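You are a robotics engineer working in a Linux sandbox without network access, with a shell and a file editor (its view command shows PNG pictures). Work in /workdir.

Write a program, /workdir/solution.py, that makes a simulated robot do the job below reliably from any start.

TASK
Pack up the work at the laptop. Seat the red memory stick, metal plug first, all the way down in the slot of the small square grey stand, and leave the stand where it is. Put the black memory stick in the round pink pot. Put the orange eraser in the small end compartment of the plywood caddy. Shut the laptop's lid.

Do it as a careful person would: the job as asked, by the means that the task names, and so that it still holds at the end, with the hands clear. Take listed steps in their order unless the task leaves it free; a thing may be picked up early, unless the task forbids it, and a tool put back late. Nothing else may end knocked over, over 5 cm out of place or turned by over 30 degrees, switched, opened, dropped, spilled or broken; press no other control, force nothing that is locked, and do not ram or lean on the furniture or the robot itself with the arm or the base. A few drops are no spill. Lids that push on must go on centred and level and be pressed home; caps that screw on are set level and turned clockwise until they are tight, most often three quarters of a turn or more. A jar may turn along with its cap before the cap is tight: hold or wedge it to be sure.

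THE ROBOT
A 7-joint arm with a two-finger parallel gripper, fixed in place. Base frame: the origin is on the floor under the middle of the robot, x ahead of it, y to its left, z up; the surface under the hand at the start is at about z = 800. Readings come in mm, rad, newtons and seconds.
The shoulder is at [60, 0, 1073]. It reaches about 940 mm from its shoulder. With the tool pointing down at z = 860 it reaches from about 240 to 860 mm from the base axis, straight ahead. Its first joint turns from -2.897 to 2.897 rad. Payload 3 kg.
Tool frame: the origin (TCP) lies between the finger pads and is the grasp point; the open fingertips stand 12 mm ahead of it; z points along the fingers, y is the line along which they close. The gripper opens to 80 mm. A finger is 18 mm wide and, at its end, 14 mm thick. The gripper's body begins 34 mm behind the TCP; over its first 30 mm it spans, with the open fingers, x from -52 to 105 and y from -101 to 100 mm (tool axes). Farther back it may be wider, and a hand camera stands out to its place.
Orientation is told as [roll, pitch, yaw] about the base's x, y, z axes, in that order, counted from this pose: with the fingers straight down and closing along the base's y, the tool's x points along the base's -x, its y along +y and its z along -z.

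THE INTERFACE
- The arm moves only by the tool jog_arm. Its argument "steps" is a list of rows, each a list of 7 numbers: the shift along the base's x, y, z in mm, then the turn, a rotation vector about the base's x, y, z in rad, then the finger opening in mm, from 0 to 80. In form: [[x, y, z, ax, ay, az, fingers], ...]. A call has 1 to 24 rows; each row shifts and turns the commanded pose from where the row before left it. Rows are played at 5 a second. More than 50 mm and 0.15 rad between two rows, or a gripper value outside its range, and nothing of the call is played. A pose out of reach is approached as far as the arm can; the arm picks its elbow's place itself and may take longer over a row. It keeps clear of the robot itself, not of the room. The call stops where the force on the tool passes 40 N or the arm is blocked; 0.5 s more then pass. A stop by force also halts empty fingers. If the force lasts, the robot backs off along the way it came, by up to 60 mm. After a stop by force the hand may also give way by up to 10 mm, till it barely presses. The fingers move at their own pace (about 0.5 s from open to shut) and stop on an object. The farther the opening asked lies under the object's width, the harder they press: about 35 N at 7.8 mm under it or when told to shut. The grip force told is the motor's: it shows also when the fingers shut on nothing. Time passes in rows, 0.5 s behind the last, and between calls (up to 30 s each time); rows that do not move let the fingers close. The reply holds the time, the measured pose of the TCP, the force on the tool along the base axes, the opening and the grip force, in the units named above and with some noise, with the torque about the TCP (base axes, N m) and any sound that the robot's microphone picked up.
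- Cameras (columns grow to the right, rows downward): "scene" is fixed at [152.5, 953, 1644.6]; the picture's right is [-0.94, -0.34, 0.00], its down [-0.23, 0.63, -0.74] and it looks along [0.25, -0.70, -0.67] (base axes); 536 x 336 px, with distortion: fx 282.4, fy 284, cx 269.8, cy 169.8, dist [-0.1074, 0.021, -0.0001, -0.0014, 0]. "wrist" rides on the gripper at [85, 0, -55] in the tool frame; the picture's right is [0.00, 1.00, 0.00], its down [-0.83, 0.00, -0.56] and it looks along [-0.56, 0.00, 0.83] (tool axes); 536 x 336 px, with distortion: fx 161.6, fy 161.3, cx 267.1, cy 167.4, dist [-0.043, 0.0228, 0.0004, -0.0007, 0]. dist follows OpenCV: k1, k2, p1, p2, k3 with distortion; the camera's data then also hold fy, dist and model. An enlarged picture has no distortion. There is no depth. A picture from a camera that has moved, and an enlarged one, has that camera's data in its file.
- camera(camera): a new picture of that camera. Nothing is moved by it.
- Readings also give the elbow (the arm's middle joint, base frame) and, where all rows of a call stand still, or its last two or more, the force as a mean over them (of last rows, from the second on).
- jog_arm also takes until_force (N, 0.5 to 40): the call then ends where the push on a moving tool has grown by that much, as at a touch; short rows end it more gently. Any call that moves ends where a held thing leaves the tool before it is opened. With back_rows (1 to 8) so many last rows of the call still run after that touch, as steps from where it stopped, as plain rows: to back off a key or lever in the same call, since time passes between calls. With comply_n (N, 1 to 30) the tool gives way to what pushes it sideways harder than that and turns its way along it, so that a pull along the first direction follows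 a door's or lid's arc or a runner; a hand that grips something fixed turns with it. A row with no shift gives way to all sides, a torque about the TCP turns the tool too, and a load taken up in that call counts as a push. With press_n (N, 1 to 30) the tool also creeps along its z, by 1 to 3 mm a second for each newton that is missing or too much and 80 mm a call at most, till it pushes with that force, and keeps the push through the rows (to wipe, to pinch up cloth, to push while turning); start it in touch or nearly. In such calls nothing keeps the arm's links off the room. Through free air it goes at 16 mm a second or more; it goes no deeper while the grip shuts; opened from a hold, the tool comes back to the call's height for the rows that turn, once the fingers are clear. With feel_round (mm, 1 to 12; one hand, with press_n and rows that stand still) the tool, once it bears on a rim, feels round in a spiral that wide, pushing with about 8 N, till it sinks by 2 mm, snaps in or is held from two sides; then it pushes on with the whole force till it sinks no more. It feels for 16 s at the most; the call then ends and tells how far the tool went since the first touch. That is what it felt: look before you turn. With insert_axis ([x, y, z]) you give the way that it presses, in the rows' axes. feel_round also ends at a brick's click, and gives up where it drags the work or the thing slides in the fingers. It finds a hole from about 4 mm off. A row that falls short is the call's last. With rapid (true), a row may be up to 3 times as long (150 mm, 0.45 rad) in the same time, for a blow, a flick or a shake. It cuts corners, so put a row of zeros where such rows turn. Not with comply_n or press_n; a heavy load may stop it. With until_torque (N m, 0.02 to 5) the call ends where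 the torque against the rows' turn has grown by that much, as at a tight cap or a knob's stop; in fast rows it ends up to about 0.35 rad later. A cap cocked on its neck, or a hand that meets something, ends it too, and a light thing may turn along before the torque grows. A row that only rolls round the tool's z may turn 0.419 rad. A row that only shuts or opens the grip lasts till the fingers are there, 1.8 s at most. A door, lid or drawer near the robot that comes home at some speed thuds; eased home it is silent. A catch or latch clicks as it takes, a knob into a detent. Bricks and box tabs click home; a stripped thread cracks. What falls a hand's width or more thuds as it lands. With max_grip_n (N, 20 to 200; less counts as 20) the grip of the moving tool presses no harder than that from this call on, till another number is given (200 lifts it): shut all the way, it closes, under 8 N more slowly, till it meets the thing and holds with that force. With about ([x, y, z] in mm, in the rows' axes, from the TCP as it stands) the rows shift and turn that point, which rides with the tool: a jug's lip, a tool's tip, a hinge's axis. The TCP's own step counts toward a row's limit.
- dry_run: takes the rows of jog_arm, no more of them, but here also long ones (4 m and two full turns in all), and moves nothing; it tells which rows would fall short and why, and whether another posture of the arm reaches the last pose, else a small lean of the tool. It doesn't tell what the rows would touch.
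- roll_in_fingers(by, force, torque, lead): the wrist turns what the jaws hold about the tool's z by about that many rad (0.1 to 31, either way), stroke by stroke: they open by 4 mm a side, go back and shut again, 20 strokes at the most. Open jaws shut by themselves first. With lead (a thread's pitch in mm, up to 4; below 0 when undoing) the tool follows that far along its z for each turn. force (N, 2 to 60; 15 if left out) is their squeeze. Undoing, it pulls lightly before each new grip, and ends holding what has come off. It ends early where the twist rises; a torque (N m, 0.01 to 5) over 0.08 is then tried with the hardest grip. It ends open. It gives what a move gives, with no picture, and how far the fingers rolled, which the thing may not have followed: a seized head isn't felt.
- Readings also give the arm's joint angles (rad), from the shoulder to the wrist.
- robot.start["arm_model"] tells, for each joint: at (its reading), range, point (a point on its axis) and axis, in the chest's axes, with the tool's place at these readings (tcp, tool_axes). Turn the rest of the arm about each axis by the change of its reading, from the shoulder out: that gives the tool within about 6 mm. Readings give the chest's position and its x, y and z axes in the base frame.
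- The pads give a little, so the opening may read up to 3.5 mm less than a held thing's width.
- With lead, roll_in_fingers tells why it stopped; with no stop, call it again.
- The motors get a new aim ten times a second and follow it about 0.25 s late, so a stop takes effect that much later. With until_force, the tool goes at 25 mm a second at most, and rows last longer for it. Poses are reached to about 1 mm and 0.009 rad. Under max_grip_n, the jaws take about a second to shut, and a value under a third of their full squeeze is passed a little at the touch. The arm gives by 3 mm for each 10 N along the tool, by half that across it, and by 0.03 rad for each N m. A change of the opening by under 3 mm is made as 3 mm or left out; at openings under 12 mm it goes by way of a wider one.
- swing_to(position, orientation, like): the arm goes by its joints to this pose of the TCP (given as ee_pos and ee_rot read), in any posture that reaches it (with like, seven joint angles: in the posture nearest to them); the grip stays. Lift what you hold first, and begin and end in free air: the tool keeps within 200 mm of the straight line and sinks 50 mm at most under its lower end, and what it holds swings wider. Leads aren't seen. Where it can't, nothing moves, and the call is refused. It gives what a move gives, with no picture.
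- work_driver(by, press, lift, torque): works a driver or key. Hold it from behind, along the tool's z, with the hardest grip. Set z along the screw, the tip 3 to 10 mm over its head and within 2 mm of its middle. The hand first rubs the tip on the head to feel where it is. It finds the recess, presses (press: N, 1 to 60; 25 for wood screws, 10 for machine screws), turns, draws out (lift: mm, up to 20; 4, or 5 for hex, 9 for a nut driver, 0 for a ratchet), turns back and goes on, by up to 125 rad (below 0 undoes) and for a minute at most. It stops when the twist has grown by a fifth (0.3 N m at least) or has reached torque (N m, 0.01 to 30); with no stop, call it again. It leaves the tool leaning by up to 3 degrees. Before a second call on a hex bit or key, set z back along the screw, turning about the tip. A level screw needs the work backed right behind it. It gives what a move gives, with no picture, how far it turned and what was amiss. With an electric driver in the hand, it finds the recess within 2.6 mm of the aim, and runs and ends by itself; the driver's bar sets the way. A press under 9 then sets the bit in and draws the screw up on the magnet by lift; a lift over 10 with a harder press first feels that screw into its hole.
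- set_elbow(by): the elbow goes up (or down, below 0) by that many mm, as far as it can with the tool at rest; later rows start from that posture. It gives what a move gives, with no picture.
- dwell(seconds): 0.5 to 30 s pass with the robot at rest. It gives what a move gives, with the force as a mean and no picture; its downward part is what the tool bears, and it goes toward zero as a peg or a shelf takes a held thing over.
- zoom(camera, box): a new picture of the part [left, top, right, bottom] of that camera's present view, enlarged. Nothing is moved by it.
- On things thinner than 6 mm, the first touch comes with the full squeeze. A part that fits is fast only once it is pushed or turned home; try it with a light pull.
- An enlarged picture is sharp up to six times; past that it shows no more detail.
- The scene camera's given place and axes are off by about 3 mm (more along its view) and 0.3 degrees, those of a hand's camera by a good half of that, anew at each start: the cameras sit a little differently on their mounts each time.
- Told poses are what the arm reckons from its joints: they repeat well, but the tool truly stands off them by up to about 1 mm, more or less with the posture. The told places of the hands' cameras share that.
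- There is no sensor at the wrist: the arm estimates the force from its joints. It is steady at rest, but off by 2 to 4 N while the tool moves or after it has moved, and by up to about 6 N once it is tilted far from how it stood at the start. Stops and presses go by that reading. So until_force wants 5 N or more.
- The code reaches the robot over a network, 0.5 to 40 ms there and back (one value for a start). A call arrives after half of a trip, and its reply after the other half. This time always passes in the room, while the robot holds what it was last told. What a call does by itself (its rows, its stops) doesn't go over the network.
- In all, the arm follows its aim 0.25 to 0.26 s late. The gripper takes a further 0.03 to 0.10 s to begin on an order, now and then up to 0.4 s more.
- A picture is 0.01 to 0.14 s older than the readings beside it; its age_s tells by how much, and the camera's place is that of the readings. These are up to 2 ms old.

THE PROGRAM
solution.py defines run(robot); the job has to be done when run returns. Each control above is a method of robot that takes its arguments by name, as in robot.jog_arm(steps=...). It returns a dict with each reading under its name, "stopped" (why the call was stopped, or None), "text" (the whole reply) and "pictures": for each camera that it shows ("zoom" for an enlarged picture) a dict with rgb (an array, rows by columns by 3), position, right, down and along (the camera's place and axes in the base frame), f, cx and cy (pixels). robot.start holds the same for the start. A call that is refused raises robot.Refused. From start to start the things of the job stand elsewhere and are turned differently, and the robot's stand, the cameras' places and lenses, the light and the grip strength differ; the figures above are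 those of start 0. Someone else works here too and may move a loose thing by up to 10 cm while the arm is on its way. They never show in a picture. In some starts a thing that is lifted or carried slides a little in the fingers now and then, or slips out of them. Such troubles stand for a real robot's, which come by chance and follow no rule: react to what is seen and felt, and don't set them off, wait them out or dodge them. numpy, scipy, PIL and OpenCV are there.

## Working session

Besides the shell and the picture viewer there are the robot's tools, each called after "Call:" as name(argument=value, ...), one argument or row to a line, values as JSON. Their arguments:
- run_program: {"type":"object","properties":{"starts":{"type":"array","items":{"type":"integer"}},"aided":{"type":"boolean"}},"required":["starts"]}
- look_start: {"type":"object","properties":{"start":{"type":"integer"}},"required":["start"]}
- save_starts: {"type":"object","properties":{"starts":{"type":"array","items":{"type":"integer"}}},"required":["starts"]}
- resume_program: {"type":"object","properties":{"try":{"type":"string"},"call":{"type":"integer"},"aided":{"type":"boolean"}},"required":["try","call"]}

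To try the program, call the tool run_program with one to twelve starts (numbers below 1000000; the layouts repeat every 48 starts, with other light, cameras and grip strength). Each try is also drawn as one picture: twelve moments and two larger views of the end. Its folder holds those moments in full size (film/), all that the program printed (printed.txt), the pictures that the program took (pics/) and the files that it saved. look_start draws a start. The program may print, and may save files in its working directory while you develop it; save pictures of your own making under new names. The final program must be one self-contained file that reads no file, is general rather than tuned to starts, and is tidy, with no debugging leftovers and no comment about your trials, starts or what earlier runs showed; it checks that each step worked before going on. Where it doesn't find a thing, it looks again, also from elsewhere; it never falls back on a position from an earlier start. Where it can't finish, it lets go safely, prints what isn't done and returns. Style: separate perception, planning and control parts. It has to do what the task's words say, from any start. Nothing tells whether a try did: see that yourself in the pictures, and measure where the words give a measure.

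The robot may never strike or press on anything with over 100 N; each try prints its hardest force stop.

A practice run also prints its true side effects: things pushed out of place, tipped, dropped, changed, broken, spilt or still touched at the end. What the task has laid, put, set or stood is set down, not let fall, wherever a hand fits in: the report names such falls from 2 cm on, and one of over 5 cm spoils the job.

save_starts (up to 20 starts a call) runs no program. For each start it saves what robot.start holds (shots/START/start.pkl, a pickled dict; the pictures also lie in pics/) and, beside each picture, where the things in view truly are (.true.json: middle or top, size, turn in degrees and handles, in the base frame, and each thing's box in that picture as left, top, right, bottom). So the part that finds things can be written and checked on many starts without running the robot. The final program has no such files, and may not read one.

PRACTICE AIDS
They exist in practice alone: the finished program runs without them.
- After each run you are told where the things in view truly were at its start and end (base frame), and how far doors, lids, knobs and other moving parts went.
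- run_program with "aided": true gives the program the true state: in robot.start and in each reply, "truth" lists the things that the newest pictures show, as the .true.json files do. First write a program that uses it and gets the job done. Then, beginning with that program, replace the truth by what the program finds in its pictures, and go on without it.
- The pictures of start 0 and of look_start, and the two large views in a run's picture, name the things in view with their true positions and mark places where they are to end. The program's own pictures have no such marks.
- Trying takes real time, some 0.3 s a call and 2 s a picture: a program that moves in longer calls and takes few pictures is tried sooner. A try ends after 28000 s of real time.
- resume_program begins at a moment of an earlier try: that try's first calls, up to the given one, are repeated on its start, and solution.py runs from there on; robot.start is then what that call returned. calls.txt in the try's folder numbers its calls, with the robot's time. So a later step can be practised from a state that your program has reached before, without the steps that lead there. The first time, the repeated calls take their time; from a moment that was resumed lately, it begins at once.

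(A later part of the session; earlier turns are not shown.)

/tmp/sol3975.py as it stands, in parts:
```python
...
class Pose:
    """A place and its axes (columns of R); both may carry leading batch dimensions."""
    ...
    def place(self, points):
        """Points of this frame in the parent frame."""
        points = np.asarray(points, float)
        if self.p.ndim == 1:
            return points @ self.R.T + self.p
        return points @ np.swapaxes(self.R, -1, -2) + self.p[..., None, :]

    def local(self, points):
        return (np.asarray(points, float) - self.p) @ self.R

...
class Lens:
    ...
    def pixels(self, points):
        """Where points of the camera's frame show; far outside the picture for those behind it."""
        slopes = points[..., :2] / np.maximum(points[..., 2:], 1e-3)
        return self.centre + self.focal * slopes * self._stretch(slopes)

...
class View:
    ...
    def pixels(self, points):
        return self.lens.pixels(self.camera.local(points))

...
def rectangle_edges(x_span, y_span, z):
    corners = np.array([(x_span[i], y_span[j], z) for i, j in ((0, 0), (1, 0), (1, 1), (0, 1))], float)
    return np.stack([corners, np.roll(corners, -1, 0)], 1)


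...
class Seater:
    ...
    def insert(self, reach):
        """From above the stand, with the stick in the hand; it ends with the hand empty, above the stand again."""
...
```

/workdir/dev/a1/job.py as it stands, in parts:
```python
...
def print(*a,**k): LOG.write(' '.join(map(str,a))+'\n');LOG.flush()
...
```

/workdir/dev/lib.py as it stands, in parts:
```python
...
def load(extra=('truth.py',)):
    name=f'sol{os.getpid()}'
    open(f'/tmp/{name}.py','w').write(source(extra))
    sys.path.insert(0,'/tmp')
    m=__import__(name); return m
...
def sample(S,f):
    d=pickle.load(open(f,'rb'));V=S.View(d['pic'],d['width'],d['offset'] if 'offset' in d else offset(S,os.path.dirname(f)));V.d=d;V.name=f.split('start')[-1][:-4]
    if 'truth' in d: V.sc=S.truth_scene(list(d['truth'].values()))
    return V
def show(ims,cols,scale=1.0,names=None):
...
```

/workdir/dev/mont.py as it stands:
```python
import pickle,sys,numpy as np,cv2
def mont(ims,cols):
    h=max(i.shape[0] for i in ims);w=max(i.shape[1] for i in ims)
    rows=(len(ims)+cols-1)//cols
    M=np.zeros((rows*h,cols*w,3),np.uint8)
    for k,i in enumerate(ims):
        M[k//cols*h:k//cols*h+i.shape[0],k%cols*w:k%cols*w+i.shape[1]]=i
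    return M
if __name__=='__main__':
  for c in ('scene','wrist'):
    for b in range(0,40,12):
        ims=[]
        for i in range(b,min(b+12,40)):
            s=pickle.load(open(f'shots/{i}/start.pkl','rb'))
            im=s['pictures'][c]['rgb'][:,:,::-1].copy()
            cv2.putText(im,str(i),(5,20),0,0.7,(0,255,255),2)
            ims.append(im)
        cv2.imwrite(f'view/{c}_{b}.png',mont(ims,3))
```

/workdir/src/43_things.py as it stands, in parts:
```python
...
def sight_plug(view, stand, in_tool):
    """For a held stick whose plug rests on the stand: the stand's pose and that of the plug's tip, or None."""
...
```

```bash
cd /workdir; cat src/63_seat.py src/70_job.py dev/dbg.py dev/truth.py dev/sum.py dev/pv.py dev/mk.py dev/lib.py
```

```text
class Seater:
    """Puts the red stick's plug into the slot. The arm doesn't place as finely as the slot asks, so the plug is
    lowered gently onto it, and after each miss the aim is corrected by what the camera shows."""
    TRIES, HOVER, ENTERED, HOME = 45, 3.0, 1.3, 10.3

    def __init__(self, hand):
        self.hand, self.arm, self.scene = hand, hand.arm, hand.scene
        self.random = np.random.default_rng(0)

    def insert(self, reach):
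        """From above the stand, with the stick in the hand; it ends with the hand empty, above the stand again."""
        try:
            for _ in range(3):
                top = self._feel_top(reach)
                if self._find_slot(top) and self._push_in(top):
                    self.hand.let_go(reach, open_for(self.hand.load.width))
                    self.scene.put(RED_STICK.name, seated_stick(self.scene.poses["stand"]))
                    return
            raise NoWay("the plug doesn't go into the slot")
        except NoWay:
            self.hand.move_out(reach)
            raise

    def _feel_top(self, reach):
        """Rests the plug on the stand just beyond the slot, as the camera sees it. Tells the tool's height there."""
        stand = self.scene.poses["stand"]
        beyond = -9 * stand.R[:, 1] * np.sign(stand.R[:, 1] @ reach.tool.R[:, 0])
        above = reach.tool.shifted(beyond + (PLUG_LENGTH + 9) * UP)
        self.arm.shift(max(above.p[2] - self.arm.aim.p[2], 0) * UP)
        free = self.arm.line(above, step=8, until_force=8) and self.arm.shift(-18 * UP, step=1, until_force=6)
        self.hand.check_hold()
        if free:
            raise NoWay("the stand is not under the plug")
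        return self.arm.tool.p[2]

    def _find_slot(self, top):
        """From a touch on the stand, tries until the plug sinks into the slot. Tells whether it did."""
        stand, aim = self.scene.poses["stand"], self.arm.aim
        tried = aim
        for count in range(self.TRIES // 3):
            sight = sight_plug(self.arm.close_up(stand.p, 36), stand, self.hand.load.in_tool)
            if sight is None:
                raise NoWay("the stand is not where it was")
            stand, tip = sight
            self.scene.put("stand", Pose.flat(*stand.p[:2], TABLE + STAND_HEIGHT, stand.yaw))
            gain = max(1 / max(count, 1), 0.35)
            place = aim.p + gain * (tried.p + stand.p - tip.p - aim.p)
            aim = Pose(np.r_[place[:2], top + self.HOVER], turn_z(gain * wrap(stand.yaw - tip.yaw, np.pi)) @ aim.R)
            tried = aim.shifted(self.random.normal(0, min(0.04 * count, 0.4), 3) * [1, 1, 0])
            self.arm.shift((tried.p[2] - self.arm.aim.p[2]) * UP)
            self.arm.line(tried, step=4)
            self.arm.shift(-(self.HOVER + 5) * UP, step=1, until_force=6)
            self.hand.check_hold()
            if top - self.arm.tool.p[2] > self.ENTERED:
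                return True
        return False

    def _push_in(self, top):
        """Pushes harder and harder until the plug snaps home. Tells whether the slot now holds the stick."""
        for force in (15, 24, 32):
            self.arm.shift((top - PLUG_LENGTH - 4 - self.arm.aim.p[2]) * UP, step=1, until_force=force)
            if "snap" in self.arm.heard or top - self.arm.tool.p[2] > self.HOME:
                break
        self.hand.check_hold()
        snapped, depth = "snap" in self.arm.heard, self._depth_seen()
        return snapped or (depth is not None and depth > 2.5)

    def _depth_seen(self):
        stand = self.scene.poses["stand"]
        return plug_depth(self.arm.close_up(stand.p + 10 * UP, 42), stand)

    def press_home(self, in_view):
        """Checks that the stick that stands in the slot is all the way down, and presses on it until it is."""
        for presses in range(3):
            if in_view:
                depth = self._depth_seen()
                if depth is None:
                    raise NoWay("the red stick doesn't stand in the slot")
                if depth > self.HOME - 0.5 * presses:
                    return
            reach = plan_push(self.scene, self.arm.joints)
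            self.arm.set_opening(0)
            self.hand.travel(reach)
            in_view = True
            if (self._depth_seen() or 0) > 1.5:
                self.arm.line(reach.tool.shifted(-6 * UP), step=1.5, until_force=28 + 8 * min(presses, 1))
                self.hand.move_out(reach)
        raise NoWay("the red stick doesn't go all the way down")


# ======================================================================================
# The job
# ======================================================================================

class Job:
    """Each step looks at how things stand and does what is next; it tells True once it has seen its result."""
    ROUNDS = 10

    def __init__(self, robot):
        self.arm, self.scene = Arm(robot), Scene()
        self.hand = Hand(self.arm, self.scene)
        self.scout, self.seater = Scout(self.hand), Seater(self.hand)
        self.relocated = set()

    def run(self):
        """Tells what is not done, and why."""
        steps = {"the red stick is not seated in its stand": self.seat_red_stick,
                 "the black stick is not in the pot": self.put_black_stick,
                 "the eraser is not in the caddy's end compartment": self.put_eraser,
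                 "the laptop's lid is not shut": self.shut_lid}
        try:
            self.scout.survey()
        except NoWay as reason:
            return [f"{what}: {reason}" for what in steps]
        reasons = {what: self.persist(step) for what, step in steps.items()}
        return [f"{what}: {reason}" for what, reason in reasons.items() if reason]

    def persist(self, step):
        """Repeats a step until it is done. Tells why it isn't, or None."""
        reasons = ["its result was not seen"]
        for _ in range(self.ROUNDS):
            try:
                if step():
                    return None
            except NoWay as reason:
                reasons.append(str(reason))
                self.free_hand()
                if reasons.count(reasons[-1]) >= (2 if isinstance(reason, NotFound) else 5):
                    break
        return reasons[-1]

    def free_hand(self):
        for _ in range(3):
            with suppress(NoWay):
                return self.hand.get_empty()
        if self.hand.load:
            with suppress(NoWay):
                self.hand.give_up_load()

    # ----- carrying -----

    def pick(self, transfer):
        name = transfer.load.shape.name
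        self.arm.set_opening(open_for(transfer.load.width))
        self.hand.travel(transfer.pick)
        if not self.scout.confirms(name):
            raise NoWay(f"the {name} has been moved")
        self.hand.take(transfer.pick, transfer.load)

    def pick_for(self, shape, plan, fair_cost):
        """Picks a thing up for a transfer, and tells the place planned. If it lies badly for that, it is only
        moved to a better spot, and None is told."""
        transfer = relocation = None
        with suppress(NoWay):
            transfer = plan(self.scene, self.arm.joints)
        if transfer is None or (transfer.cost > fair_cost and shape.name not in self.relocated):
            with suppress(NoWay):
                relocation = plan_relocation(self.scene, shape, self.arm.joints)
        if transfer is None and relocation is None:
            raise NoWay(f"the hand can't get at the {shape.name}")
        self.pick(relocation or transfer)
        if relocation:
            self.hand.set_down(relocation.place)
            self.relocated.add(shape.name)
            return None
        return transfer.place

    def bring_to(self, name, place, plan_place):
        """Carries the load to above a thing, following that thing if it has been moved. Tells the place."""
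        for _ in range(4):
            self.hand.travel(place)
            if self.scout.confirms(name):
                return place
            self.scout.inspect(name)
            place = plan_place(self.scene, self.hand.load, self.arm.joints)
        raise NoWay(f"the {name} doesn't stay in its place")

    def put_into(self, container, shape, plan, plan_place, fair_cost, extra_opening):
        """Tells whether the thing was let go in the container."""
        self.scout.inspect(container)
        self.scout.inspect(shape.name)
        place = self.pick_for(shape, plan, fair_cost)
        if place is None:
            return False
        place = self.bring_to(container, place, plan_place)
        self.hand.move_in(place, slack=10)
        self.scene.leads[shape.name] = [self.hand.let_go(place, self.hand.load.width + extra_opening).p]
        return True

    # ----- the steps -----

    def seat_red_stick(self):
        stick, stand = self.scout.inspect(RED_STICK.name), self.scene.poses.get("stand")
        if not is_upright(stick):
            place = self.pick_for(RED_STICK, plan_red_upright, 22)
            if place:
                self.hand.set_down(place)
            return False
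        in_slot = stand is not None and norm((stick.p - stand.p)[:2]) < 8
        if not in_slot:
            self.scout.inspect("stand")
            transfer = plan_red_into_stand(self.scene, self.arm.joints)
            self.pick(transfer)
            self.seater.insert(self.bring_to("stand", transfer.place, plan_seat))
        self.seater.press_home(in_view=not in_slot)
        return True

    def put_black_stick(self):
        return (self.put_into("pot", BLACK_STICK, plan_black_into_pot, plan_into_pot, 22, POT_RELEASE)
                and self.scout.sees_inside("pot", POT_HEIGHT * UP, 45, stick_in_pot))

    def put_eraser(self):
        mouth = np.r_[np.mean(COMPARTMENT, 0), CADDY_HEIGHT]
        return (self.put_into("caddy", ERASER, plan_eraser_into_caddy, plan_into_caddy, 20, CADDY_RELEASE)
                and self.scout.sees_inside("caddy", mouth, 65, eraser_in_caddy))

    def shut_lid(self):
        self.scout.inspect_laptop()
        reach, side = plan_shut_lid(self.scene, self.arm.joints)
        self.arm.set_opening(0)
        self.hand.travel(reach)
        self.hand.move_in(reach, slack=3)
        angles = np.r_[np.arange(self.scene.lid_angle + LID_RUN_UP, rad(5), -rad(2)), rad(4), 0]
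        arc = lid_arc(self.scene.poses["laptop"], side, reach.tool.R, angles)
        swept = self.arm.follow(arc[:-1])
        if swept:
            self.arm.line(arc[-1].shifted(-10 * UP), step=1.5, until_force=14)
            self.scene.lid_angle = 0.0
        pressed_down = swept and self.arm.tool.p[2] - arc[-1].p[2] < 3.5
        self.arm.shift(60 * UP)
        self.scout.inspect_laptop()
        return pressed_down and self.scene.lid_angle < rad(8)


def run(robot):
    undone = Job(robot).run()
    print("Not done: " + "; ".join(undone) if undone else "The job is done.")

# ---- development only: logging round the real program ----
import pickle,time,traceback,sys
LOG=open('log.txt','w');D=type('D',(),dict(T={},clock=0,n=0,calls=0,job=None,pic=None))
def say(*a): LOG.write(f'[{D.clock:.0f}|{D.calls}] '+' '.join(str(np.round(x,2).tolist()) if isinstance(x,(np.ndarray,float)) else str(x) for x in a)+'\n');LOG.flush()
TN={'red stick':'red memory stick','black stick':'memory stick','stand':'memory stick stand','pot':'printed pot','caddy':'plywood caddy'}
def note(r):
    D.clock=r.get('clock',D.clock);t=r.get('truth')
    for x in (t['things'] if isinstance(t,dict) else t or []):
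        o=D.T.get(x['name'])
        if o and norm(np.array(o['centre'])-x['centre'])>6 and x['name'] not in D.busy and 'lid' not in x['name'] and 'lead' not in x['name'] and 'pliers' not in x['name']: say('MOVED',x['name'],o['centre'],x['centre'])
        D.T[x['name']]=x
D.busy=set()
def patch(cls,name):
    def deco(f):
        old=getattr(cls,name) if cls else globals()[name]
        def new(*a,**k): return f(old,*a,**k)
        setattr(cls,name,new) if cls else globals().__setitem__(name,new)
    return deco
@patch(Arm,'_call')
def _(old,self,control,**kw):
    r=old(self,control,**kw);D.calls+=1
    if D.job and D.job.hand.load: D.busy.add(TN.get(D.job.hand.load.shape.name,'eraser'))
    note(r)
    if r.get('stopped') and 'as much as was asked' not in r['stopped']: say('STOP',control,r['stopped'][:110],r.get('ft_force'))
    if r.get('heard'): say('heard',r['heard'])
    if control in('camera','zoom'):
        f=sys._getframe(2);names=[]
        while f and len(names)<9: names.append(f);f=f.f_back
        fr=[f for f in names if f.f_code.co_name not in('picture','photo','close_up','look_at','new','_','<listcomp>')][0]
        tag=fr.f_code.co_name.strip('_')+'_'+str(fr.f_locals.get('name',fr.f_locals.get('container',''))).split(' ')[0];D.n+=1;l=D.job and D.job.hand.load
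        D.pic=f'v{D.n:03d}_{tag}'
        d=dict(pic=list(r['pictures'].values())[0],width=self.width if kw['camera']=='wrist' else None,load=l and (l.shape.name,l.in_tool.p,l.in_tool.R,l.width),
               poses=D.job and {n:(p.p,p.R) for n,p in D.job.scene.poses.items()})
        d['offset']=getattr(self,'camera_offset',np.zeros(3))*(kw['camera']=='wrist')
        if D.T: d['truth']=dict(D.T)
        pickle.dump(d,open(D.pic+'.pkl','wb'))
    return r
def err(name,pose):
    if not D.T or pose is None: return '' if pose is None else f'at {pose.p.round().tolist()} {np.degrees(pose.yaw):.0f}'
    t=truth_scene(list(D.T.values())).poses.get(name)
    if t is None: return 'no truth'
    k=1 if name in SHAPES else 0
    a=np.degrees(wrap(heading(pose.R[:,k])-heading(t.R[:,k]),np.pi if name=='stand' or is_upright(t) and k else 2*np.pi))
    return f'err {(pose.p-t.p).round(1).tolist()} {0 if name=="pot" else a:.1f}'
@patch(None,'find_loose')
def _(old,view,name,*a):
    p=old(view,name,*a);say(D.pic,'NONE' if p is None else err(name,p));return p
@patch(None,'is_still_at')
def _(old,view,name,*a):
    p=old(view,name,*a);p or say(D.pic,'DOUBT');return p
@patch(None,'find_bench')
def _(old,v):
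    p=old(v);say('bench',p and (round(np.degrees(p.yaw),1),round(norm(p.p[:2]))));return p
@patch(None,'find_lid_angle')
def _(old,v,l):
    a=old(v,l);say(D.pic,err('laptop',l),'lid',np.degrees(a));return a
@patch(None,'sight_plug')
def _(old,v,*a):
    r=old(v,*a);arm=D.job.arm
    say(D.pic,r and r[0].local(r[1].p)[:2]*np.sign(r[0].local(v.camera.p)[1]),r and np.degrees(wrap(r[1].yaw-r[0].yaw,np.pi)),'z',arm.tool.p[2],'lag',r and (r[0].R.T@(arm.tool.p-arm.aim.p))[:2]*np.sign(r[0].local(v.camera.p)[1]));return r
@patch(Seater,'_push_in')
def _(old,self,top):
    st=self.scene.poses['stand'];arm=self.arm
    say('entered',top-arm.tool.p[2],'lag',(st.R.T@(arm.tool.p-arm.aim.p))[:2]*np.sign(st.R[:,1]@arm.tool.R[:,0]));r=old(self,top);say('pushed',top-self.arm.tool.p[2],r);return r
@patch(None,'plug_depth')
def _(old,*a):
    r=old(*a);say(D.pic,r);return r
for n in ('plan_red_upright','plan_red_into_stand','plan_black_into_pot','plan_eraser_into_caddy','plan_relocation'):
    @patch(None,n)
    def _(old,*a,n=n):
        try: t=old(*a)
        except NoWay as e: say(n,'NOWAY',e);raise
        th=t.place.tool@t.load.in_tool
        say(n,'cost %.0f+%.0f gaps %.0f %.0f mid z %.0f'%(t.pick.cost,t.place.cost,t.pick.clearance,t.place.clearance,th.place(t.load.shape.middle)[2]-800));return t
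@patch(Hand,'move_in')
def _(old,self,reach,*a,**k):
    r=old(self,reach,*a,**k);r or say('touch at',self.arm.tool.p-reach.tool.p);return r
@patch(Hand,'let_go')
def _(old,self,reach,*a):
    say('let go',self.load.shape.name,self.arm.tool.p-reach.tool.p);return old(self,reach,*a)
@patch(Scout,'inspect')
def _(old,self,name,*a,**k):
    try: return old(self,name,*a,**k)
    finally: D.busy.discard(TN.get(name,name))
for n in ('seat_red_stick','put_black_stick','put_eraser','shut_lid'):
    @patch(Job,n)
    def _(old,self,n=n):
        try: r=old(self)
        except NoWay as e: say(n,'NOWAY',e);raise
        r and say(n,'DONE');return r
def run(robot):
    note(robot.start);D.job=Job(robot);t=time.process_time()
    try: undone=MAIN(D.job)
    except Exception: say(traceback.format_exc());raise
    say('END',undone,'cpu',time.process_time()-t);print(undone or 'done')
MAIN=Job.run
def truth_scene(things,scene=None):
    """Scene from the practice truth (development only)."""
    scene=scene or Scene();T={t['name']:t for t in things};P=scene.poses
    for n,sh in (('red memory stick',RED_STICK),('memory stick',BLACK_STICK)):
        if n in T:
            t=T[n];R=turn_z(rad(t['yaw']+90))@(np.eye(3) if t['tilt']>45 else PLUG_DOWN)
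            P[sh.name]=Pose(np.array(t['centre'])-R@sh.middle,R)
    if 'eraser' in T:
        t=T['eraser'];R=turn_z(rad(t['yaw']));P['eraser']=Pose(np.array(t['centre'])-R@ERASER.middle,R)
    for n,k,z in (('memory stick stand','stand',816),('printed pot','pot',800),('plywood caddy','caddy',800)):
        if n in T: P[k]=Pose.flat(*T[n]['centre'][:2],z,rad(T[n]['yaw']))
    if 'laptop lid' in T:
        L=T['laptop lid'];P['laptop']=Pose.flat(*L['pivot'],np.arctan2(-L['axis'][0],L['axis'][1]));scene.lid_angle=rad(L['now'])
        P['bench']=P['laptop']@Pose.flat(385,0,-12,0)
        if scene.plan is None:
            scene.wall_fittings=[Box.spanning(P['laptop'],(319,376,98),(385,466,196))]+[Box.spanning(P['bench'],(-d,575,a),(0,2000,b)) for a,_,b,d in WALL_BANDS[1:]]
            o=np.array([-500.,-900]);x,y=np.meshgrid(o[0]+5*np.arange(340),o[1]+5*np.arange(420),indexing='ij')
            u,v,_=np.moveaxis(P['laptop'].local(np.stack([x,y,0*x],-1)),-1,0)
            flat=((abs(u-36)<120)&(abs(v-442)<123))|((abs(u-50)<120)&(abs(v-820)<123));low=((abs(u+3)<50)&(abs(v-617)<35))
            tall=(u>175)&(v>570)&(u<385)
            D=lambda m:5*ndimage.distance_transform_edt(~m)
            scene.plan=FloorPlan(o,5.,D(flat|low|tall|(u<-337)|(u>385)),[(D(low),838.),(D(tall),905.),(D((v<-450)&(u>-250)),1400.)])
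    return scene
import sys,glob,re,ast
for r in sorted(glob.glob(f'/workdir/runs/{sys.argv[1]}_*'),key=lambda r:int(r.split('start')[-1])):
    L=open(r+'/log.txt').read().splitlines();o=[];n=sum('find_slot' in l for l in L)
    for l in L:
        m=re.search(r'inspect_(\w*) err (\[.*\]) (\S+)',l)
        if m:
            e=ast.literal_eval(m[2]);lim={'caddy':5,'laptop_':5,'pot':3}.get(m[1],2.6)
            if sum(x*x for x in e)**.5>lim or abs(float(m[3]))>2.2 or ('lid' in l and float(l.split()[-1]) not in (0,1,97,98,99,100,101,102,103)): o.append(l)
        elif re.search(r'cost (\d+)\+(\d+)',l):
            a,b=map(int,re.search(r'cost (\d+)\+(\d+)',l).groups());z=int(l.split()[-1])
            if a+b>19 or 'reloc' in l or z>45: o.append(l)
        elif 'depth_seen' in l:
            if l.endswith('None') or float(l.split()[-1])<10.4: o.append(l)
        elif not re.search(r'find_slot|DONE|let go|entered|heard snap|pushed.*True|bench \(|END \[\]|inspect_\w* at ',l): o.append(l)
    print('==',r.split('/')[-1],'tries',n,L[-1] if 'END []' in L[-1] else 'FAILED')
    for l in o[:int(sys.argv[2]) if len(sys.argv)>2 else 14]: print('  ',l[:170])
    if len(o)>14: print('   ...',len(o))
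import sys,cv2,pickle,os
sys.path.insert(0,'/workdir/dev')
from mont import mont
cols=int(sys.argv[1]); sc=float(sys.argv[2]);ims=[]
for f in sys.argv[3:]:
    i=pickle.load(open(f,'rb'))['pic']['rgb'][:,:,::-1].copy()
    i=cv2.resize(i,(int(536*sc),int(332*sc)),interpolation=cv2.INTER_CUBIC if sc>1 else cv2.INTER_AREA)
    cv2.putText(i,f.split('start')[-1][:-4],(3,12),0,.42,(255,0,255),1);ims.append(i)
cv2.imwrite('/workdir/view/a.png',mont(ims,cols))
import sys; sys.path.insert(0,'/workdir/dev')
from lib import *
open('/workdir/solution.py','w').write(source(sys.argv[1:]))
import glob,sys,pickle,json,os
def source(extra=()):
    return ''.join(open(f).read() for f in sorted(glob.glob('/workdir/src/*.py'))+['/workdir/dev/'+e for e in extra])
def load(extra=('truth.py',)):
    name=f'sol{os.getpid()}'
    open(f'/tmp/{name}.py','w').write(source(extra))
    sys.path.insert(0,'/tmp')
    m=__import__(name); return m
def things(i):
    return [t for c in ('scene','wrist') for t in json.load(open(f'/workdir/shots/{i}/pics/000_{c}.true.json'))['things']]
def start(i): return pickle.load(open(f'/workdir/shots/{i}/start.pkl','rb'))
OFF={}
def offset(S,r):
    import numpy as np
    if r not in OFF: OFF[r]=np.median([S.camera_offset(S.View(pickle.load(open(f,'rb'))['pic'],80.)) for f in sorted(glob.glob(r+'/v00[1-4]*.pkl'))],0)
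    return OFF[r]
def sample(S,f):
    d=pickle.load(open(f,'rb'));V=S.View(d['pic'],d['width'],d['offset'] if 'offset' in d else offset(S,os.path.dirname(f)));V.d=d;V.name=f.split('start')[-1][:-4]
    if 'truth' in d: V.sc=S.truth_scene(list(d['truth'].values()))
    return V
def show(ims,cols,scale=1.0,names=None):
    import cv2; from mont import mont
    o=[]
    for k,i in enumerate(ims):
        i=cv2.resize(i[:,:,::-1].copy(),None,fx=scale,fy=scale,interpolation=cv2.INTER_AREA if scale<1 else cv2.INTER_CUBIC)
        if names: cv2.putText(i,str(names[k]),(3,12),0,.42,(255,0,255),1)
        o.append(i)
    h=max(i.shape[0] for i in o);w=max(i.shape[1] for i in o)
    o=[cv2.copyMakeBorder(i,0,h-i.shape[0],0,w-i.shape[1],0) for i in o]
    cv2.imwrite('/workdir/view/a.png',mont(o,cols))
```

```bash
cd /workdir; sed -n 1,85p runs/016_start1/log.txt | cut -c1-170
```

```text
[0|3] bench (np.float64(45.1), 942)
[18|22] bench (np.float64(44.8), 946)
[27|25] v012_inspect_laptop_ err [0.0, -1.5, 0.0] -0.1 lid 100.0
[33|29] v013_inspect_caddy err [-0.6, -2.6, 0.0] -0.2
[37|32] v014_inspect_pot err [1.1, -0.4, 0.0] 0.0
[39|34] v015_inspect_stand err [0.7, -0.3, -0.0] -0.6
[41|36] v016_inspect_eraser err [0.5, 0.9, 0.0] 0.6
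[44|38] v017_inspect_black err [1.8, 0.3, 0.0] -0.2
[46|40] v018_inspect_red err [0.5, 0.8, 0.0] 0.1
[49|42] v019_inspect_red err [0.7, 0.4, 0.0] -0.5
[49|42] plan_red_upright cost 6+5 gaps 21 7 mid z 25
[78|58] let go red stick [-0.6, -0.14, -0.47]
[85|63] v021_inspect_red err [-0.2, -0.5, 0.0] -0.6
[86|65] v022_inspect_stand err [-0.1, -0.5, -0.0] -0.6
[86|65] plan_red_into_stand cost 2+1 gaps 25 26 mid z 29
[111|82] v025_find_slot_ [0.81, -8.21] 0.11 z 858.1 lag [0.56, 0.64]
[114|86] v026_find_slot_ [-0.34, 0.25] 0.15 z 858.1 lag [0.36, 0.15]
[118|90] v027_find_slot_ [0.59, 0.29] -0.32 z 858.2 lag [0.84, 0.31]
[122|94] v028_find_slot_ [0.03, 0.51] -0.32 z 858.1 lag [0.48, 0.19]
[125|98] v029_find_slot_ [0.06, 0.69] -0.35 z 857.9 lag [0.52, 0.2]
[129|102] v030_find_slot_ [0.43, 1.02] 0.15 z 858.0 lag [0.62, 0.42]
[132|106] v031_find_slot_ [0.42, 0.67] 0.11 z 858.0 lag [0.75, 0.42]
[135|110] v032_find_slot_ [0.36, 0.41] 0.13 z 858.2 lag [0.87, 0.3]
[139|114] v033_find_slot_ [-0.58, 0.75] 0.1 z 858.1 lag [0.61, 0.86]
[142|118] v034_find_slot_ [-0.54, 0.16] 0.14 z 857.9 lag [0.26, 0.66]
[146|122] v035_find_slot_ [0.08, 0.48] 0.18 z 858.2 lag [0.53, -0.0]
[149|126] v036_find_slot_ [-0.16, 0.58] -0.39 z 857.9 lag [0.23, -0.08]
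[152|130] v037_find_slot_ [-0.29, 0.76] -0.4 z 858.3 lag [0.23, 0.8]
[156|134] v038_find_slot_ [0.4, 1.03] 0.11 z 858.1 lag [0.92, 0.61]
[159|138] v039_find_slot_ [-0.81, 0.4] 0.04 z 858.1 lag [0.15, 0.6]
[167|145] v040_find_slot_ [0.66, -5.34] -0.02 z 858.2 lag [0.28, 0.09]
[170|149] v041_find_slot_ [0.45, 0.28] 0.05 z 858.2 lag [0.61, 0.15]
[174|153] v042_find_slot_ [-0.38, 0.64] 0.07 z 858.1 lag [0.14, 0.93]
[177|157] v043_find_slot_ [-0.07, 0.76] 0.14 z 858.0 lag [0.3, 0.84]
[181|161] v044_find_slot_ [0.0, 0.15] 0.15 z 858.1 lag [0.16, 0.34]
[184|165] v045_find_slot_ [-0.17, 0.35] -0.45 z 858.2 lag [0.32, 0.41]
[188|169] v046_find_slot_ [-0.26, 0.64] -0.41 z 858.1 lag [0.26, 0.34]
[191|173] v047_find_slot_ [0.29, 0.52] 0.08 z 858.1 lag [0.41, 0.44]
[195|177] v048_find_slot_ [0.28, -0.36] 0.09 z 857.8 lag [0.69, 0.4]
[198|181] v049_find_slot_ [0.43, 0.57] 0.08 z 858.1 lag [0.46, 0.27]
[202|185] v050_find_slot_ [-0.48, -0.44] 0.1 z 857.9 lag [0.33, 0.2]
[205|189] v051_find_slot_ [-0.24, 0.79] 0.12 z 858.2 lag [0.04, 0.18]
[209|193] v052_find_slot_ [0.73, -0.46] 0.12 z 858.0 lag [0.48, 0.29]
[212|197] v053_find_slot_ [0.04, 0.91] 0.08 z 858.0 lag [0.31, 0.96]
[216|201] v054_find_slot_ [0.08, 0.36] 0.07 z 857.8 lag [-0.29, -0.18]
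[224|208] v055_find_slot_ [0.19, -3.83] 0.11 z 858.1 lag [-0.2, -0.06]
[227|212] v056_find_slot_ [0.62, 0.28] 0.08 z 858.0 lag [0.43, 0.35]
[230|216] v057_find_slot_ [-0.54, 0.42] -0.44 z 858.0 lag [-0.19, 0.62]
[234|220] v058_find_slot_ [0.12, -0.03] 0.1 z 857.8 lag [0.55, 0.26]
[237|224] v059_find_slot_ [0.08, 0.01] 0.09 z 857.7 lag [0.23, 0.42]
[241|228] v060_find_slot_ [0.05, 0.18] 0.17 z 857.9 lag [0.42, 0.28]
[244|232] v061_find_slot_ [0.02, 0.16] 0.19 z 857.8 lag [0.26, 0.05]
[248|236] v062_find_slot_ [0.0, 0.22] -0.36 z 857.7 lag [-0.2, 0.11]
[251|240] v063_find_slot_ [0.01, 0.18] -0.43 z 857.8 lag [0.29, 0.55]
[255|244] v064_find_slot_ [-0.02, 0.22] 0.06 z 857.6 lag [0.53, 0.57]
[258|248] v065_find_slot_ [-0.19, -0.54] 0.12 z 857.9 lag [0.11, 0.34]
[262|252] v066_find_slot_ [-0.32, -0.52] 0.12 z 857.9 lag [-0.13, 0.33]
[265|256] v067_find_slot_ [0.22, 0.29] 0.17 z 857.7 lag [0.2, 0.11]
[269|260] v068_find_slot_ [0.13, 0.37] 0.19 z 858.0 lag [-0.31, 0.15]
[272|264] v069_find_slot_ [0.28, 0.37] -0.37 z 857.7 lag [0.33, 0.29]
[278|268] seat_red_stick NOWAY the plug doesn't go into the slot
[288|273] let go red stick [-0.64, -0.26, 0.37]
[296|278] v070_inspect_red err [0.7, -0.6, 0.0] 0.9
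[298|280] v071_inspect_stand err [0.6, -0.3, -0.0] -0.6
[298|280] plan_red_into_stand cost 2+1 gaps 25 21 mid z 29
[318|294] v074_find_slot_ [0.83, -11.16] -0.12 z 858.0 lag [0.72, -0.27]
[322|298] v075_find_slot_ [-0.3, 1.17] -0.13 z 857.8 lag [-0.12, 0.19]
[325|302] v076_find_slot_ [0.83, 0.67] 0.38 z 858.0 lag [0.71, 0.45]
[328|306] v077_find_slot_ [-0.28, 0.07] -0.12 z 857.8 lag [0.15, 0.1]
[332|310] v078_find_slot_ [-0.38, 0.49] -0.13 z 857.9 lag [-0.09, -0.0]
[335|314] v079_find_slot_ [-0.06, 0.75] -0.18 z 857.8 lag [0.32, 0.23]
[339|318] v080_find_slot_ [0.44, 1.19] -0.18 z 858.0 lag [0.18, 0.51]
[342|322] v081_find_slot_ [0.25, 0.5] 0.36 z 857.9 lag [0.18, -0.17]
[345|326] v082_find_slot_ [0.15, 0.72] 0.36 z 857.6 lag [0.29, 0.68]
[349|330] v083_find_slot_ [1.0, 1.1] -0.22 z 857.8 lag [0.56, 0.51]
[352|334] v084_find_slot_ [-0.07, 0.45] -0.15 z 857.9 lag [0.23, -0.21]
[356|338] v085_find_slot_ [0.06, 0.76] -0.18 z 857.8 lag [0.19, 0.09]
[360|342] v086_find_slot_ [0.11, 0.01] -0.15 z 857.7 lag [0.4, 0.18]
[363|346] v087_find_slot_ [-0.02, 0.55] 0.31 z 857.6 lag [0.02, -0.01]
[367|350] v088_find_slot_ [-0.17, 0.78] 0.3 z 857.6 lag [-0.05, 0.26]
[375|357] v089_find_slot_ [1.33, -5.89] -0.17 z 857.7 lag [0.41, 0.19]
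[378|361] v090_find_slot_ [0.4, 0.39] -0.17 z 857.7 lag [0.4, 0.16]
[382|365] v091_find_slot_ [-0.1, 0.49] 0.29 z 857.8 lag [0.4, 0.47]
[385|369] v092_find_slot_ [-0.11, 0.76] 0.27 z 857.7 lag [0.43, 0.86]
[389|373] v093_find_slot_ [0.04, 1.28] -0.23 z 857.8 lag [0.44, 0.31]
```

```bash
cd /workdir; for k in 0 2 4 11; do echo == $k; grep -E "find_slot|entered|pushed|depth" runs/016_start$k/log.txt | cut -c1-150; done; grep -E "find_slot|entered|pushed|depth" runs/015_start5/log.txt
```

```text
== 0
[95|74] v025_find_slot_ [0.99, -9.29] 0.3 z 857.4 lag [0.04, -0.09]
[98|78] v026_find_slot_ [-0.11, 0.9] -0.24 z 857.4 lag [0.01, 0.38]
[102|82] v027_find_slot_ [0.2, -0.08] -0.24 z 857.4 lag [-0.02, 0.21]
[104|86] v028_find_slot_ [0.29, -0.18] -0.2 z 857.5 lag [0.05, 0.47]
[107|90] v029_find_slot_ [0.32, 0.1] 0.32 z 857.6 lag [-0.21, 0.26]
[110|94] v030_find_slot_ [0.46, 0.32] 0.28 z 857.3 lag [-0.32, 0.56]
[114|98] v031_find_slot_ [0.57, 0.3] -0.27 z 857.1 lag [-0.01, 0.45]
[118|101] entered 2.5 lag [-0.47, -0.09]
[121|103] v032_depth_seen_ 11.2
[121|103] pushed 11.2 True
[125|106] v033_depth_seen_ 11.2
== 2
[111|81] v025_find_slot_ [-0.13, -9.25] -0.13 z 857.4 lag [-0.0, -0.23]
[114|85] v026_find_slot_ [0.28, 0.27] -0.08 z 857.2 lag [0.04, -0.21]
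[117|89] v027_find_slot_ [0.51, 0.2] -0.14 z 857.3 lag [0.63, -0.0]
[121|93] v028_find_slot_ [-0.51, -0.12] -0.05 z 857.2 lag [-0.48, -0.17]
[124|97] v029_find_slot_ [0.74, 0.13] 0.37 z 857.0 lag [0.26, -0.37]
[127|101] v030_find_slot_ [0.88, 0.03] 0.35 z 857.1 lag [0.43, -0.23]
[130|105] v031_find_slot_ [0.11, 0.75] -0.2 z 857.2 lag [-0.34, 0.11]
[134|108] entered 1.7 lag [-0.11, -0.18]
[139|111] v032_depth_seen_ 11.4
[139|111] pushed 11.4 True
[144|114] v033_depth_seen_ 11.4
== 4
[104|79] v025_find_slot_ [-0.06, -9.55] -0.09 z 856.7 lag [-0.54, -0.23]
[108|83] v026_find_slot_ [0.13, 0.46] 0.04 z 856.8 lag [-0.59, -0.03]
[112|86] entered 2.1 lag [-0.55, -0.4]
[118|89] v027_depth_seen_ 11.4
[118|89] pushed 11.6 True
[122|92] v028_depth_seen_ 11.3
== 11
[119|86] v027_find_slot_ [0.13, -10.94] -0.07 z 857.3 lag [-0.28, -0.46]
[122|90] v028_find_slot_ [0.28, 0.59] -0.02 z 857.1 lag [0.08, -0.07]
[126|93] entered 2.4 lag [-0.0, -0.72]
[131|96] v029_depth_seen_ 10.9
[131|96] pushed 11.0 True
[136|99] v030_depth_seen_ 11.1
[106|78] v025_find_slot_ [-0.24, -9.6] 0.02 z 858.1 lag [-0.35, -0.51]
[110|82] v026_find_slot_ [0.16, 0.18] 0.09 z 858.1 lag [-0.61, -0.35]
[112|86] v027_find_slot_ [0.07, 0.17] 0.0 z 858.3 lag [-0.47, -0.19]
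[116|90] v028_find_slot_ [-0.13, 0.28] 0.01 z 858.0 lag [-0.65, -0.2]
[120|93] entered 2.8 lag [-1.0, -0.26]
[126|96] v029_depth_seen_ 11.4
[126|96] pushed 11.1 True
[130|99] v030_depth_seen_ 11.3
```

```bash
cd /workdir; python3 dev/pv.py 2 1.4 runs/016_start1/v0{25,30,59,65}_find*.pkl; python3 - <<'E'
import sys; sys.path.insert(0,'/workdir/dev')
from lib import *
import numpy as np
np.set_printoptions(precision=2,suppress=True)
for f in sorted(glob.glob('/workdir/runs/016_start1/v0[2-6]*find_slot*.pkl'))[:46:3]:
    d=pickle.load(open(f,'rb'));T=d['truth']
    print(f[-22:],T['memory stick stand']['centre'],T['memory stick stand']['yaw'],T['memory stick stand'].get('tilt'),T['red memory stick'])
E
```

```text
t1/v025_find_slot_.pkl [518.0, 274.0, 808.0] 126.0 0 {'name': 'red memory stick', 'centre': [524.0, 279.0, 841.0], 'size': [16.0, 8.0, 50.0], 'yaw': -54.0, 'tilt': 1, 'foot_top_z': [816.0, 866.0]}
t1/v028_find_slot_.pkl [519.0, 274.0, 808.0] 126.0 0 {'name': 'red memory stick', 'centre': [518.0, 274.0, 841.0], 'size': [16.0, 8.0, 50.0], 'yaw': -55.0, 'tilt': 1, 'foot_top_z': [816.0, 866.0]}
t1/v031_find_slot_.pkl [520.0, 274.0, 808.0] 126.0 0 {'name': 'red memory stick', 'centre': [519.0, 274.0, 841.0], 'size': [16.0, 8.0, 50.0], 'yaw': -54.0, 'tilt': 1, 'foot_top_z': [816.0, 866.0]}
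t1/v034_find_slot_.pkl [520.0, 275.0, 808.0] 126.0 0 {'name': 'red memory stick', 'centre': [520.0, 274.0, 841.0], 'size': [16.0, 8.0, 50.0], 'yaw': -54.0, 'tilt': 1, 'foot_top_z': [816.0, 866.0]}
t1/v037_find_slot_.pkl [520.0, 275.0, 808.0] 126.0 0 {'name': 'red memory stick', 'centre': [520.0, 274.0, 841.0], 'size': [16.0, 8.0, 50.0], 'yaw': -55.0, 'tilt': 1, 'foot_top_z': [816.0, 866.0]}
t1/v040_find_slot_.pkl [521.0, 275.0, 808.0] 126.0 0 {'name': 'red memory stick', 'centre': [524.0, 279.0, 841.0], 'size': [16.0, 8.0, 50.0], 'yaw': -54.0, 'tilt': 1, 'foot_top_z': [816.0, 866.0]}
t1/v043_find_slot_.pkl [521.0, 276.0, 808.0] 126.0 0 {'name': 'red memory stick', 'centre': [520.0, 275.0, 841.0], 'size': [16.0, 8.0, 50.0], 'yaw': -54.0, 'tilt': 2, 'foot_top_z': [816.0, 866.0]}
t1/v046_find_slot_.pkl [521.0, 276.0, 808.0] 126.0 0 {'name': 'red memory stick', 'centre': [521.0, 275.0, 841.0], 'size': [16.0, 8.0, 50.0], 'yaw': -55.0, 'tilt': 2, 'foot_top_z': [816.0, 866.0]}
t1/v049_find_slot_.pkl [522.0, 276.0, 808.0] 126.0 0 {'name': 'red memory stick', 'centre': [521.0, 276.0, 841.0], 'size': [16.0, 8.0, 50.0], 'yaw': -54.0, 'tilt': 2, 'foot_top_z': [816.0, 866.0]}
t1/v052_find_slot_.pkl [522.0, 276.0, 808.0] 126.0 0 {'name': 'red memory stick', 'centre': [521.0, 276.0, 841.0], 'size': [16.0, 8.0, 50.0], 'yaw': -54.0, 'tilt': 2, 'foot_top_z': [816.0, 866.0]}
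t1/v055_find_slot_.pkl [522.0, 276.0, 808.0] 126.0 0 {'name': 'red memory stick', 'centre': [524.0, 278.0, 841.0], 'size': [16.0, 8.0, 50.0], 'yaw': -54.0, 'tilt': 2, 'foot_top_z': [816.0, 866.0]}
t1/v058_find_slot_.pkl [522.0, 276.0, 808.0] 126.0 0 {'name': 'red memory stick', 'centre': [522.0, 276.0, 841.0], 'size': [16.0, 8.0, 50.0], 'yaw': -54.0, 'tilt': 2, 'foot_top_z': [816.0, 866.0]}
t1/v061_find_slot_.pkl [522.0, 276.0, 808.0] 126.0 0 {'name': 'red memory stick', 'centre': [521.0, 276.0, 841.0], 'size': [16.0, 8.0, 50.0], 'yaw': -54.0, 'tilt': 3, 'foot_top_z': [816.0, 866.0]}
t1/v064_find_slot_.pkl [521.0, 276.0, 808.0] 126.0 0 {'name': 'red memory stick', 'centre': [521.0, 276.0, 841.0], 'size': [16.0, 8.0, 50.0], 'yaw': -54.0, 'tilt': 3, 'foot_top_z': [816.0, 866.0]}
t1/v067_find_slot_.pkl [521.0, 276.0, 808.0] 126.0 0 {'name': 'red memory stick', 'centre': [521.0, 276.0, 841.0], 'size': [16.0, 8.0, 50.0], 'yaw': -54.0, 'tilt': 3, 'foot_top_z': [816.0, 866.0]}
```

View /workdir/view/a.png

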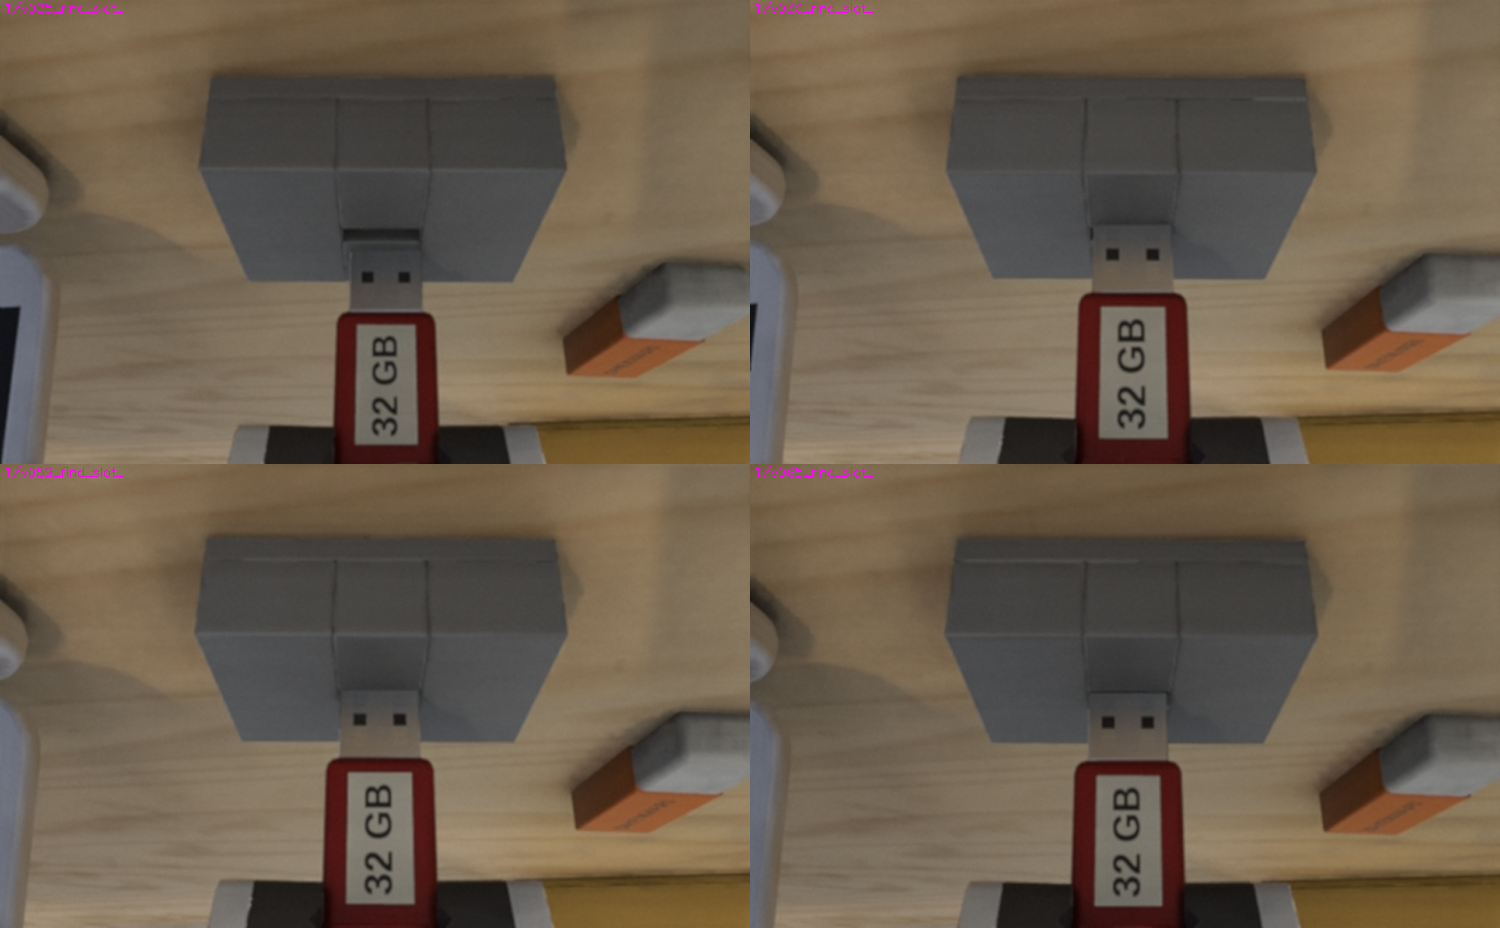

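```bash
cd /workdir; python3 - <<'E'
import sys; sys.path.insert(0,'/workdir/dev')
from lib import *
import numpy as np
for r in sorted(glob.glob('/workdir/runs/*')):
    fs=sorted(glob.glob(r+'/v*find_slot*.pkl')+glob.glob(r+'/v*depth_seen*.pkl'))
    if not fs: continue
    o=[]
    for f in fs:
        d=pickle.load(open(f,'rb'));T=d.get('truth')
        if not T: continue
        s,k=T['memory stick stand'],T['red memory stick']
        x=(round((k['yaw']-s['yaw'])/180)%2,round(s['yaw'],-1),round(k['centre'][2]/3)*3)
        if not o or o[-1]!=x: o.append(x)
    print(r[-12:],o)
E
ls runs/010_start0 | head -30; cat runs/016_start1/printed.txt | head
```

```text
s/015_start5 [(0, -140.0, 840), (0, -140.0, 831)]
s/016_start0 [(1, 10.0, 840), (1, 10.0, 831)]
s/016_start1 [(1, 130.0, 840), (0, 130.0, 840)]
/016_start11 [(0, -80.0, 840), (0, -80.0, 831)]
s/016_start2 [(0, 170.0, 840), (0, 170.0, 831)]
s/016_start4 [(0, -170.0, 840), (0, -170.0, 831)]
calls.txt
film
film.png
pics
printed.txt
solution.py
v001_survey.pkl
v002_survey.pkl
v003_survey.pkl
v004_look_red.pkl
v005_near_red.pkl
v006_held_red.pkl
v007_held_red.pkl
v008_look_red.pkl
v009_near_red.pkl
v010_held_red.pkl
v011_held_red.pkl
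v012_look_red.pkl
v013_look_stand.pkl
v014_near_red.pkl
v015_held_red.pkl
v016_held_red.pkl
v017_near_stand.pkl
v018_hover.pkl
v019_touch.pkl
v020_touch.pkl
v021_touch.pkl
v022_touch.pkl
v023_touch.pkl
v024_touch.pkl
["the red stick is not seated in its stand: the plug doesn't go into the slot"]
```

```bash
cd /workdir; cat > dev/q1.py <<'E'
import sys; sys.path.insert(0,'/workdir/dev')
from lib import *
import numpy as np,cv2
S=load()
ims=[];names=[]
for f in sys.argv[1:]:
    V=sample(S,f);d=V.d
    st=S.Pose(*d['poses']['stand']);it=S.Pose(d['load'][1],d['load'][2])
    r=S.sight_plug(V,st,it);st,tip=r
    c=V.pixels(st.p);x,y=int(c[0]),int(c[1])
    im=V.rgb[y-35:y+35,x-45:x+45].astype(float);im=np.clip((im-20)*2,0,255).astype(np.uint8)
    im=cv2.resize(im,None,fx=4,fy=4,interpolation=cv2.INTER_CUBIC)
    for e in S.rectangle_edges((-6.35,6.35),(-2.55,2.55),0)[:,0]:
        p=(V.pixels(st.place(e))-[x-45,y-35]+.5)*4-.5;cv2.circle(im,tuple(np.rint(p).astype(int)),1,(0,255,0),-1)
    ims.append(im);names.append(V.name[:7]+' %s z%.2f'%((st.local(tip.p)[:2]*np.sign(st.local(V.camera.p)[1])).round(2),V.tool.p[2]))
show(ims,4,1,names)
E
python3 dev/q1.py runs/016_start1/v0{25,26,28,30,44,48,50,58,59,60,62,64,65,66}_find*.pkl runs/015_start5/v02{7,8}_find*
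```

```text
(no output)
```

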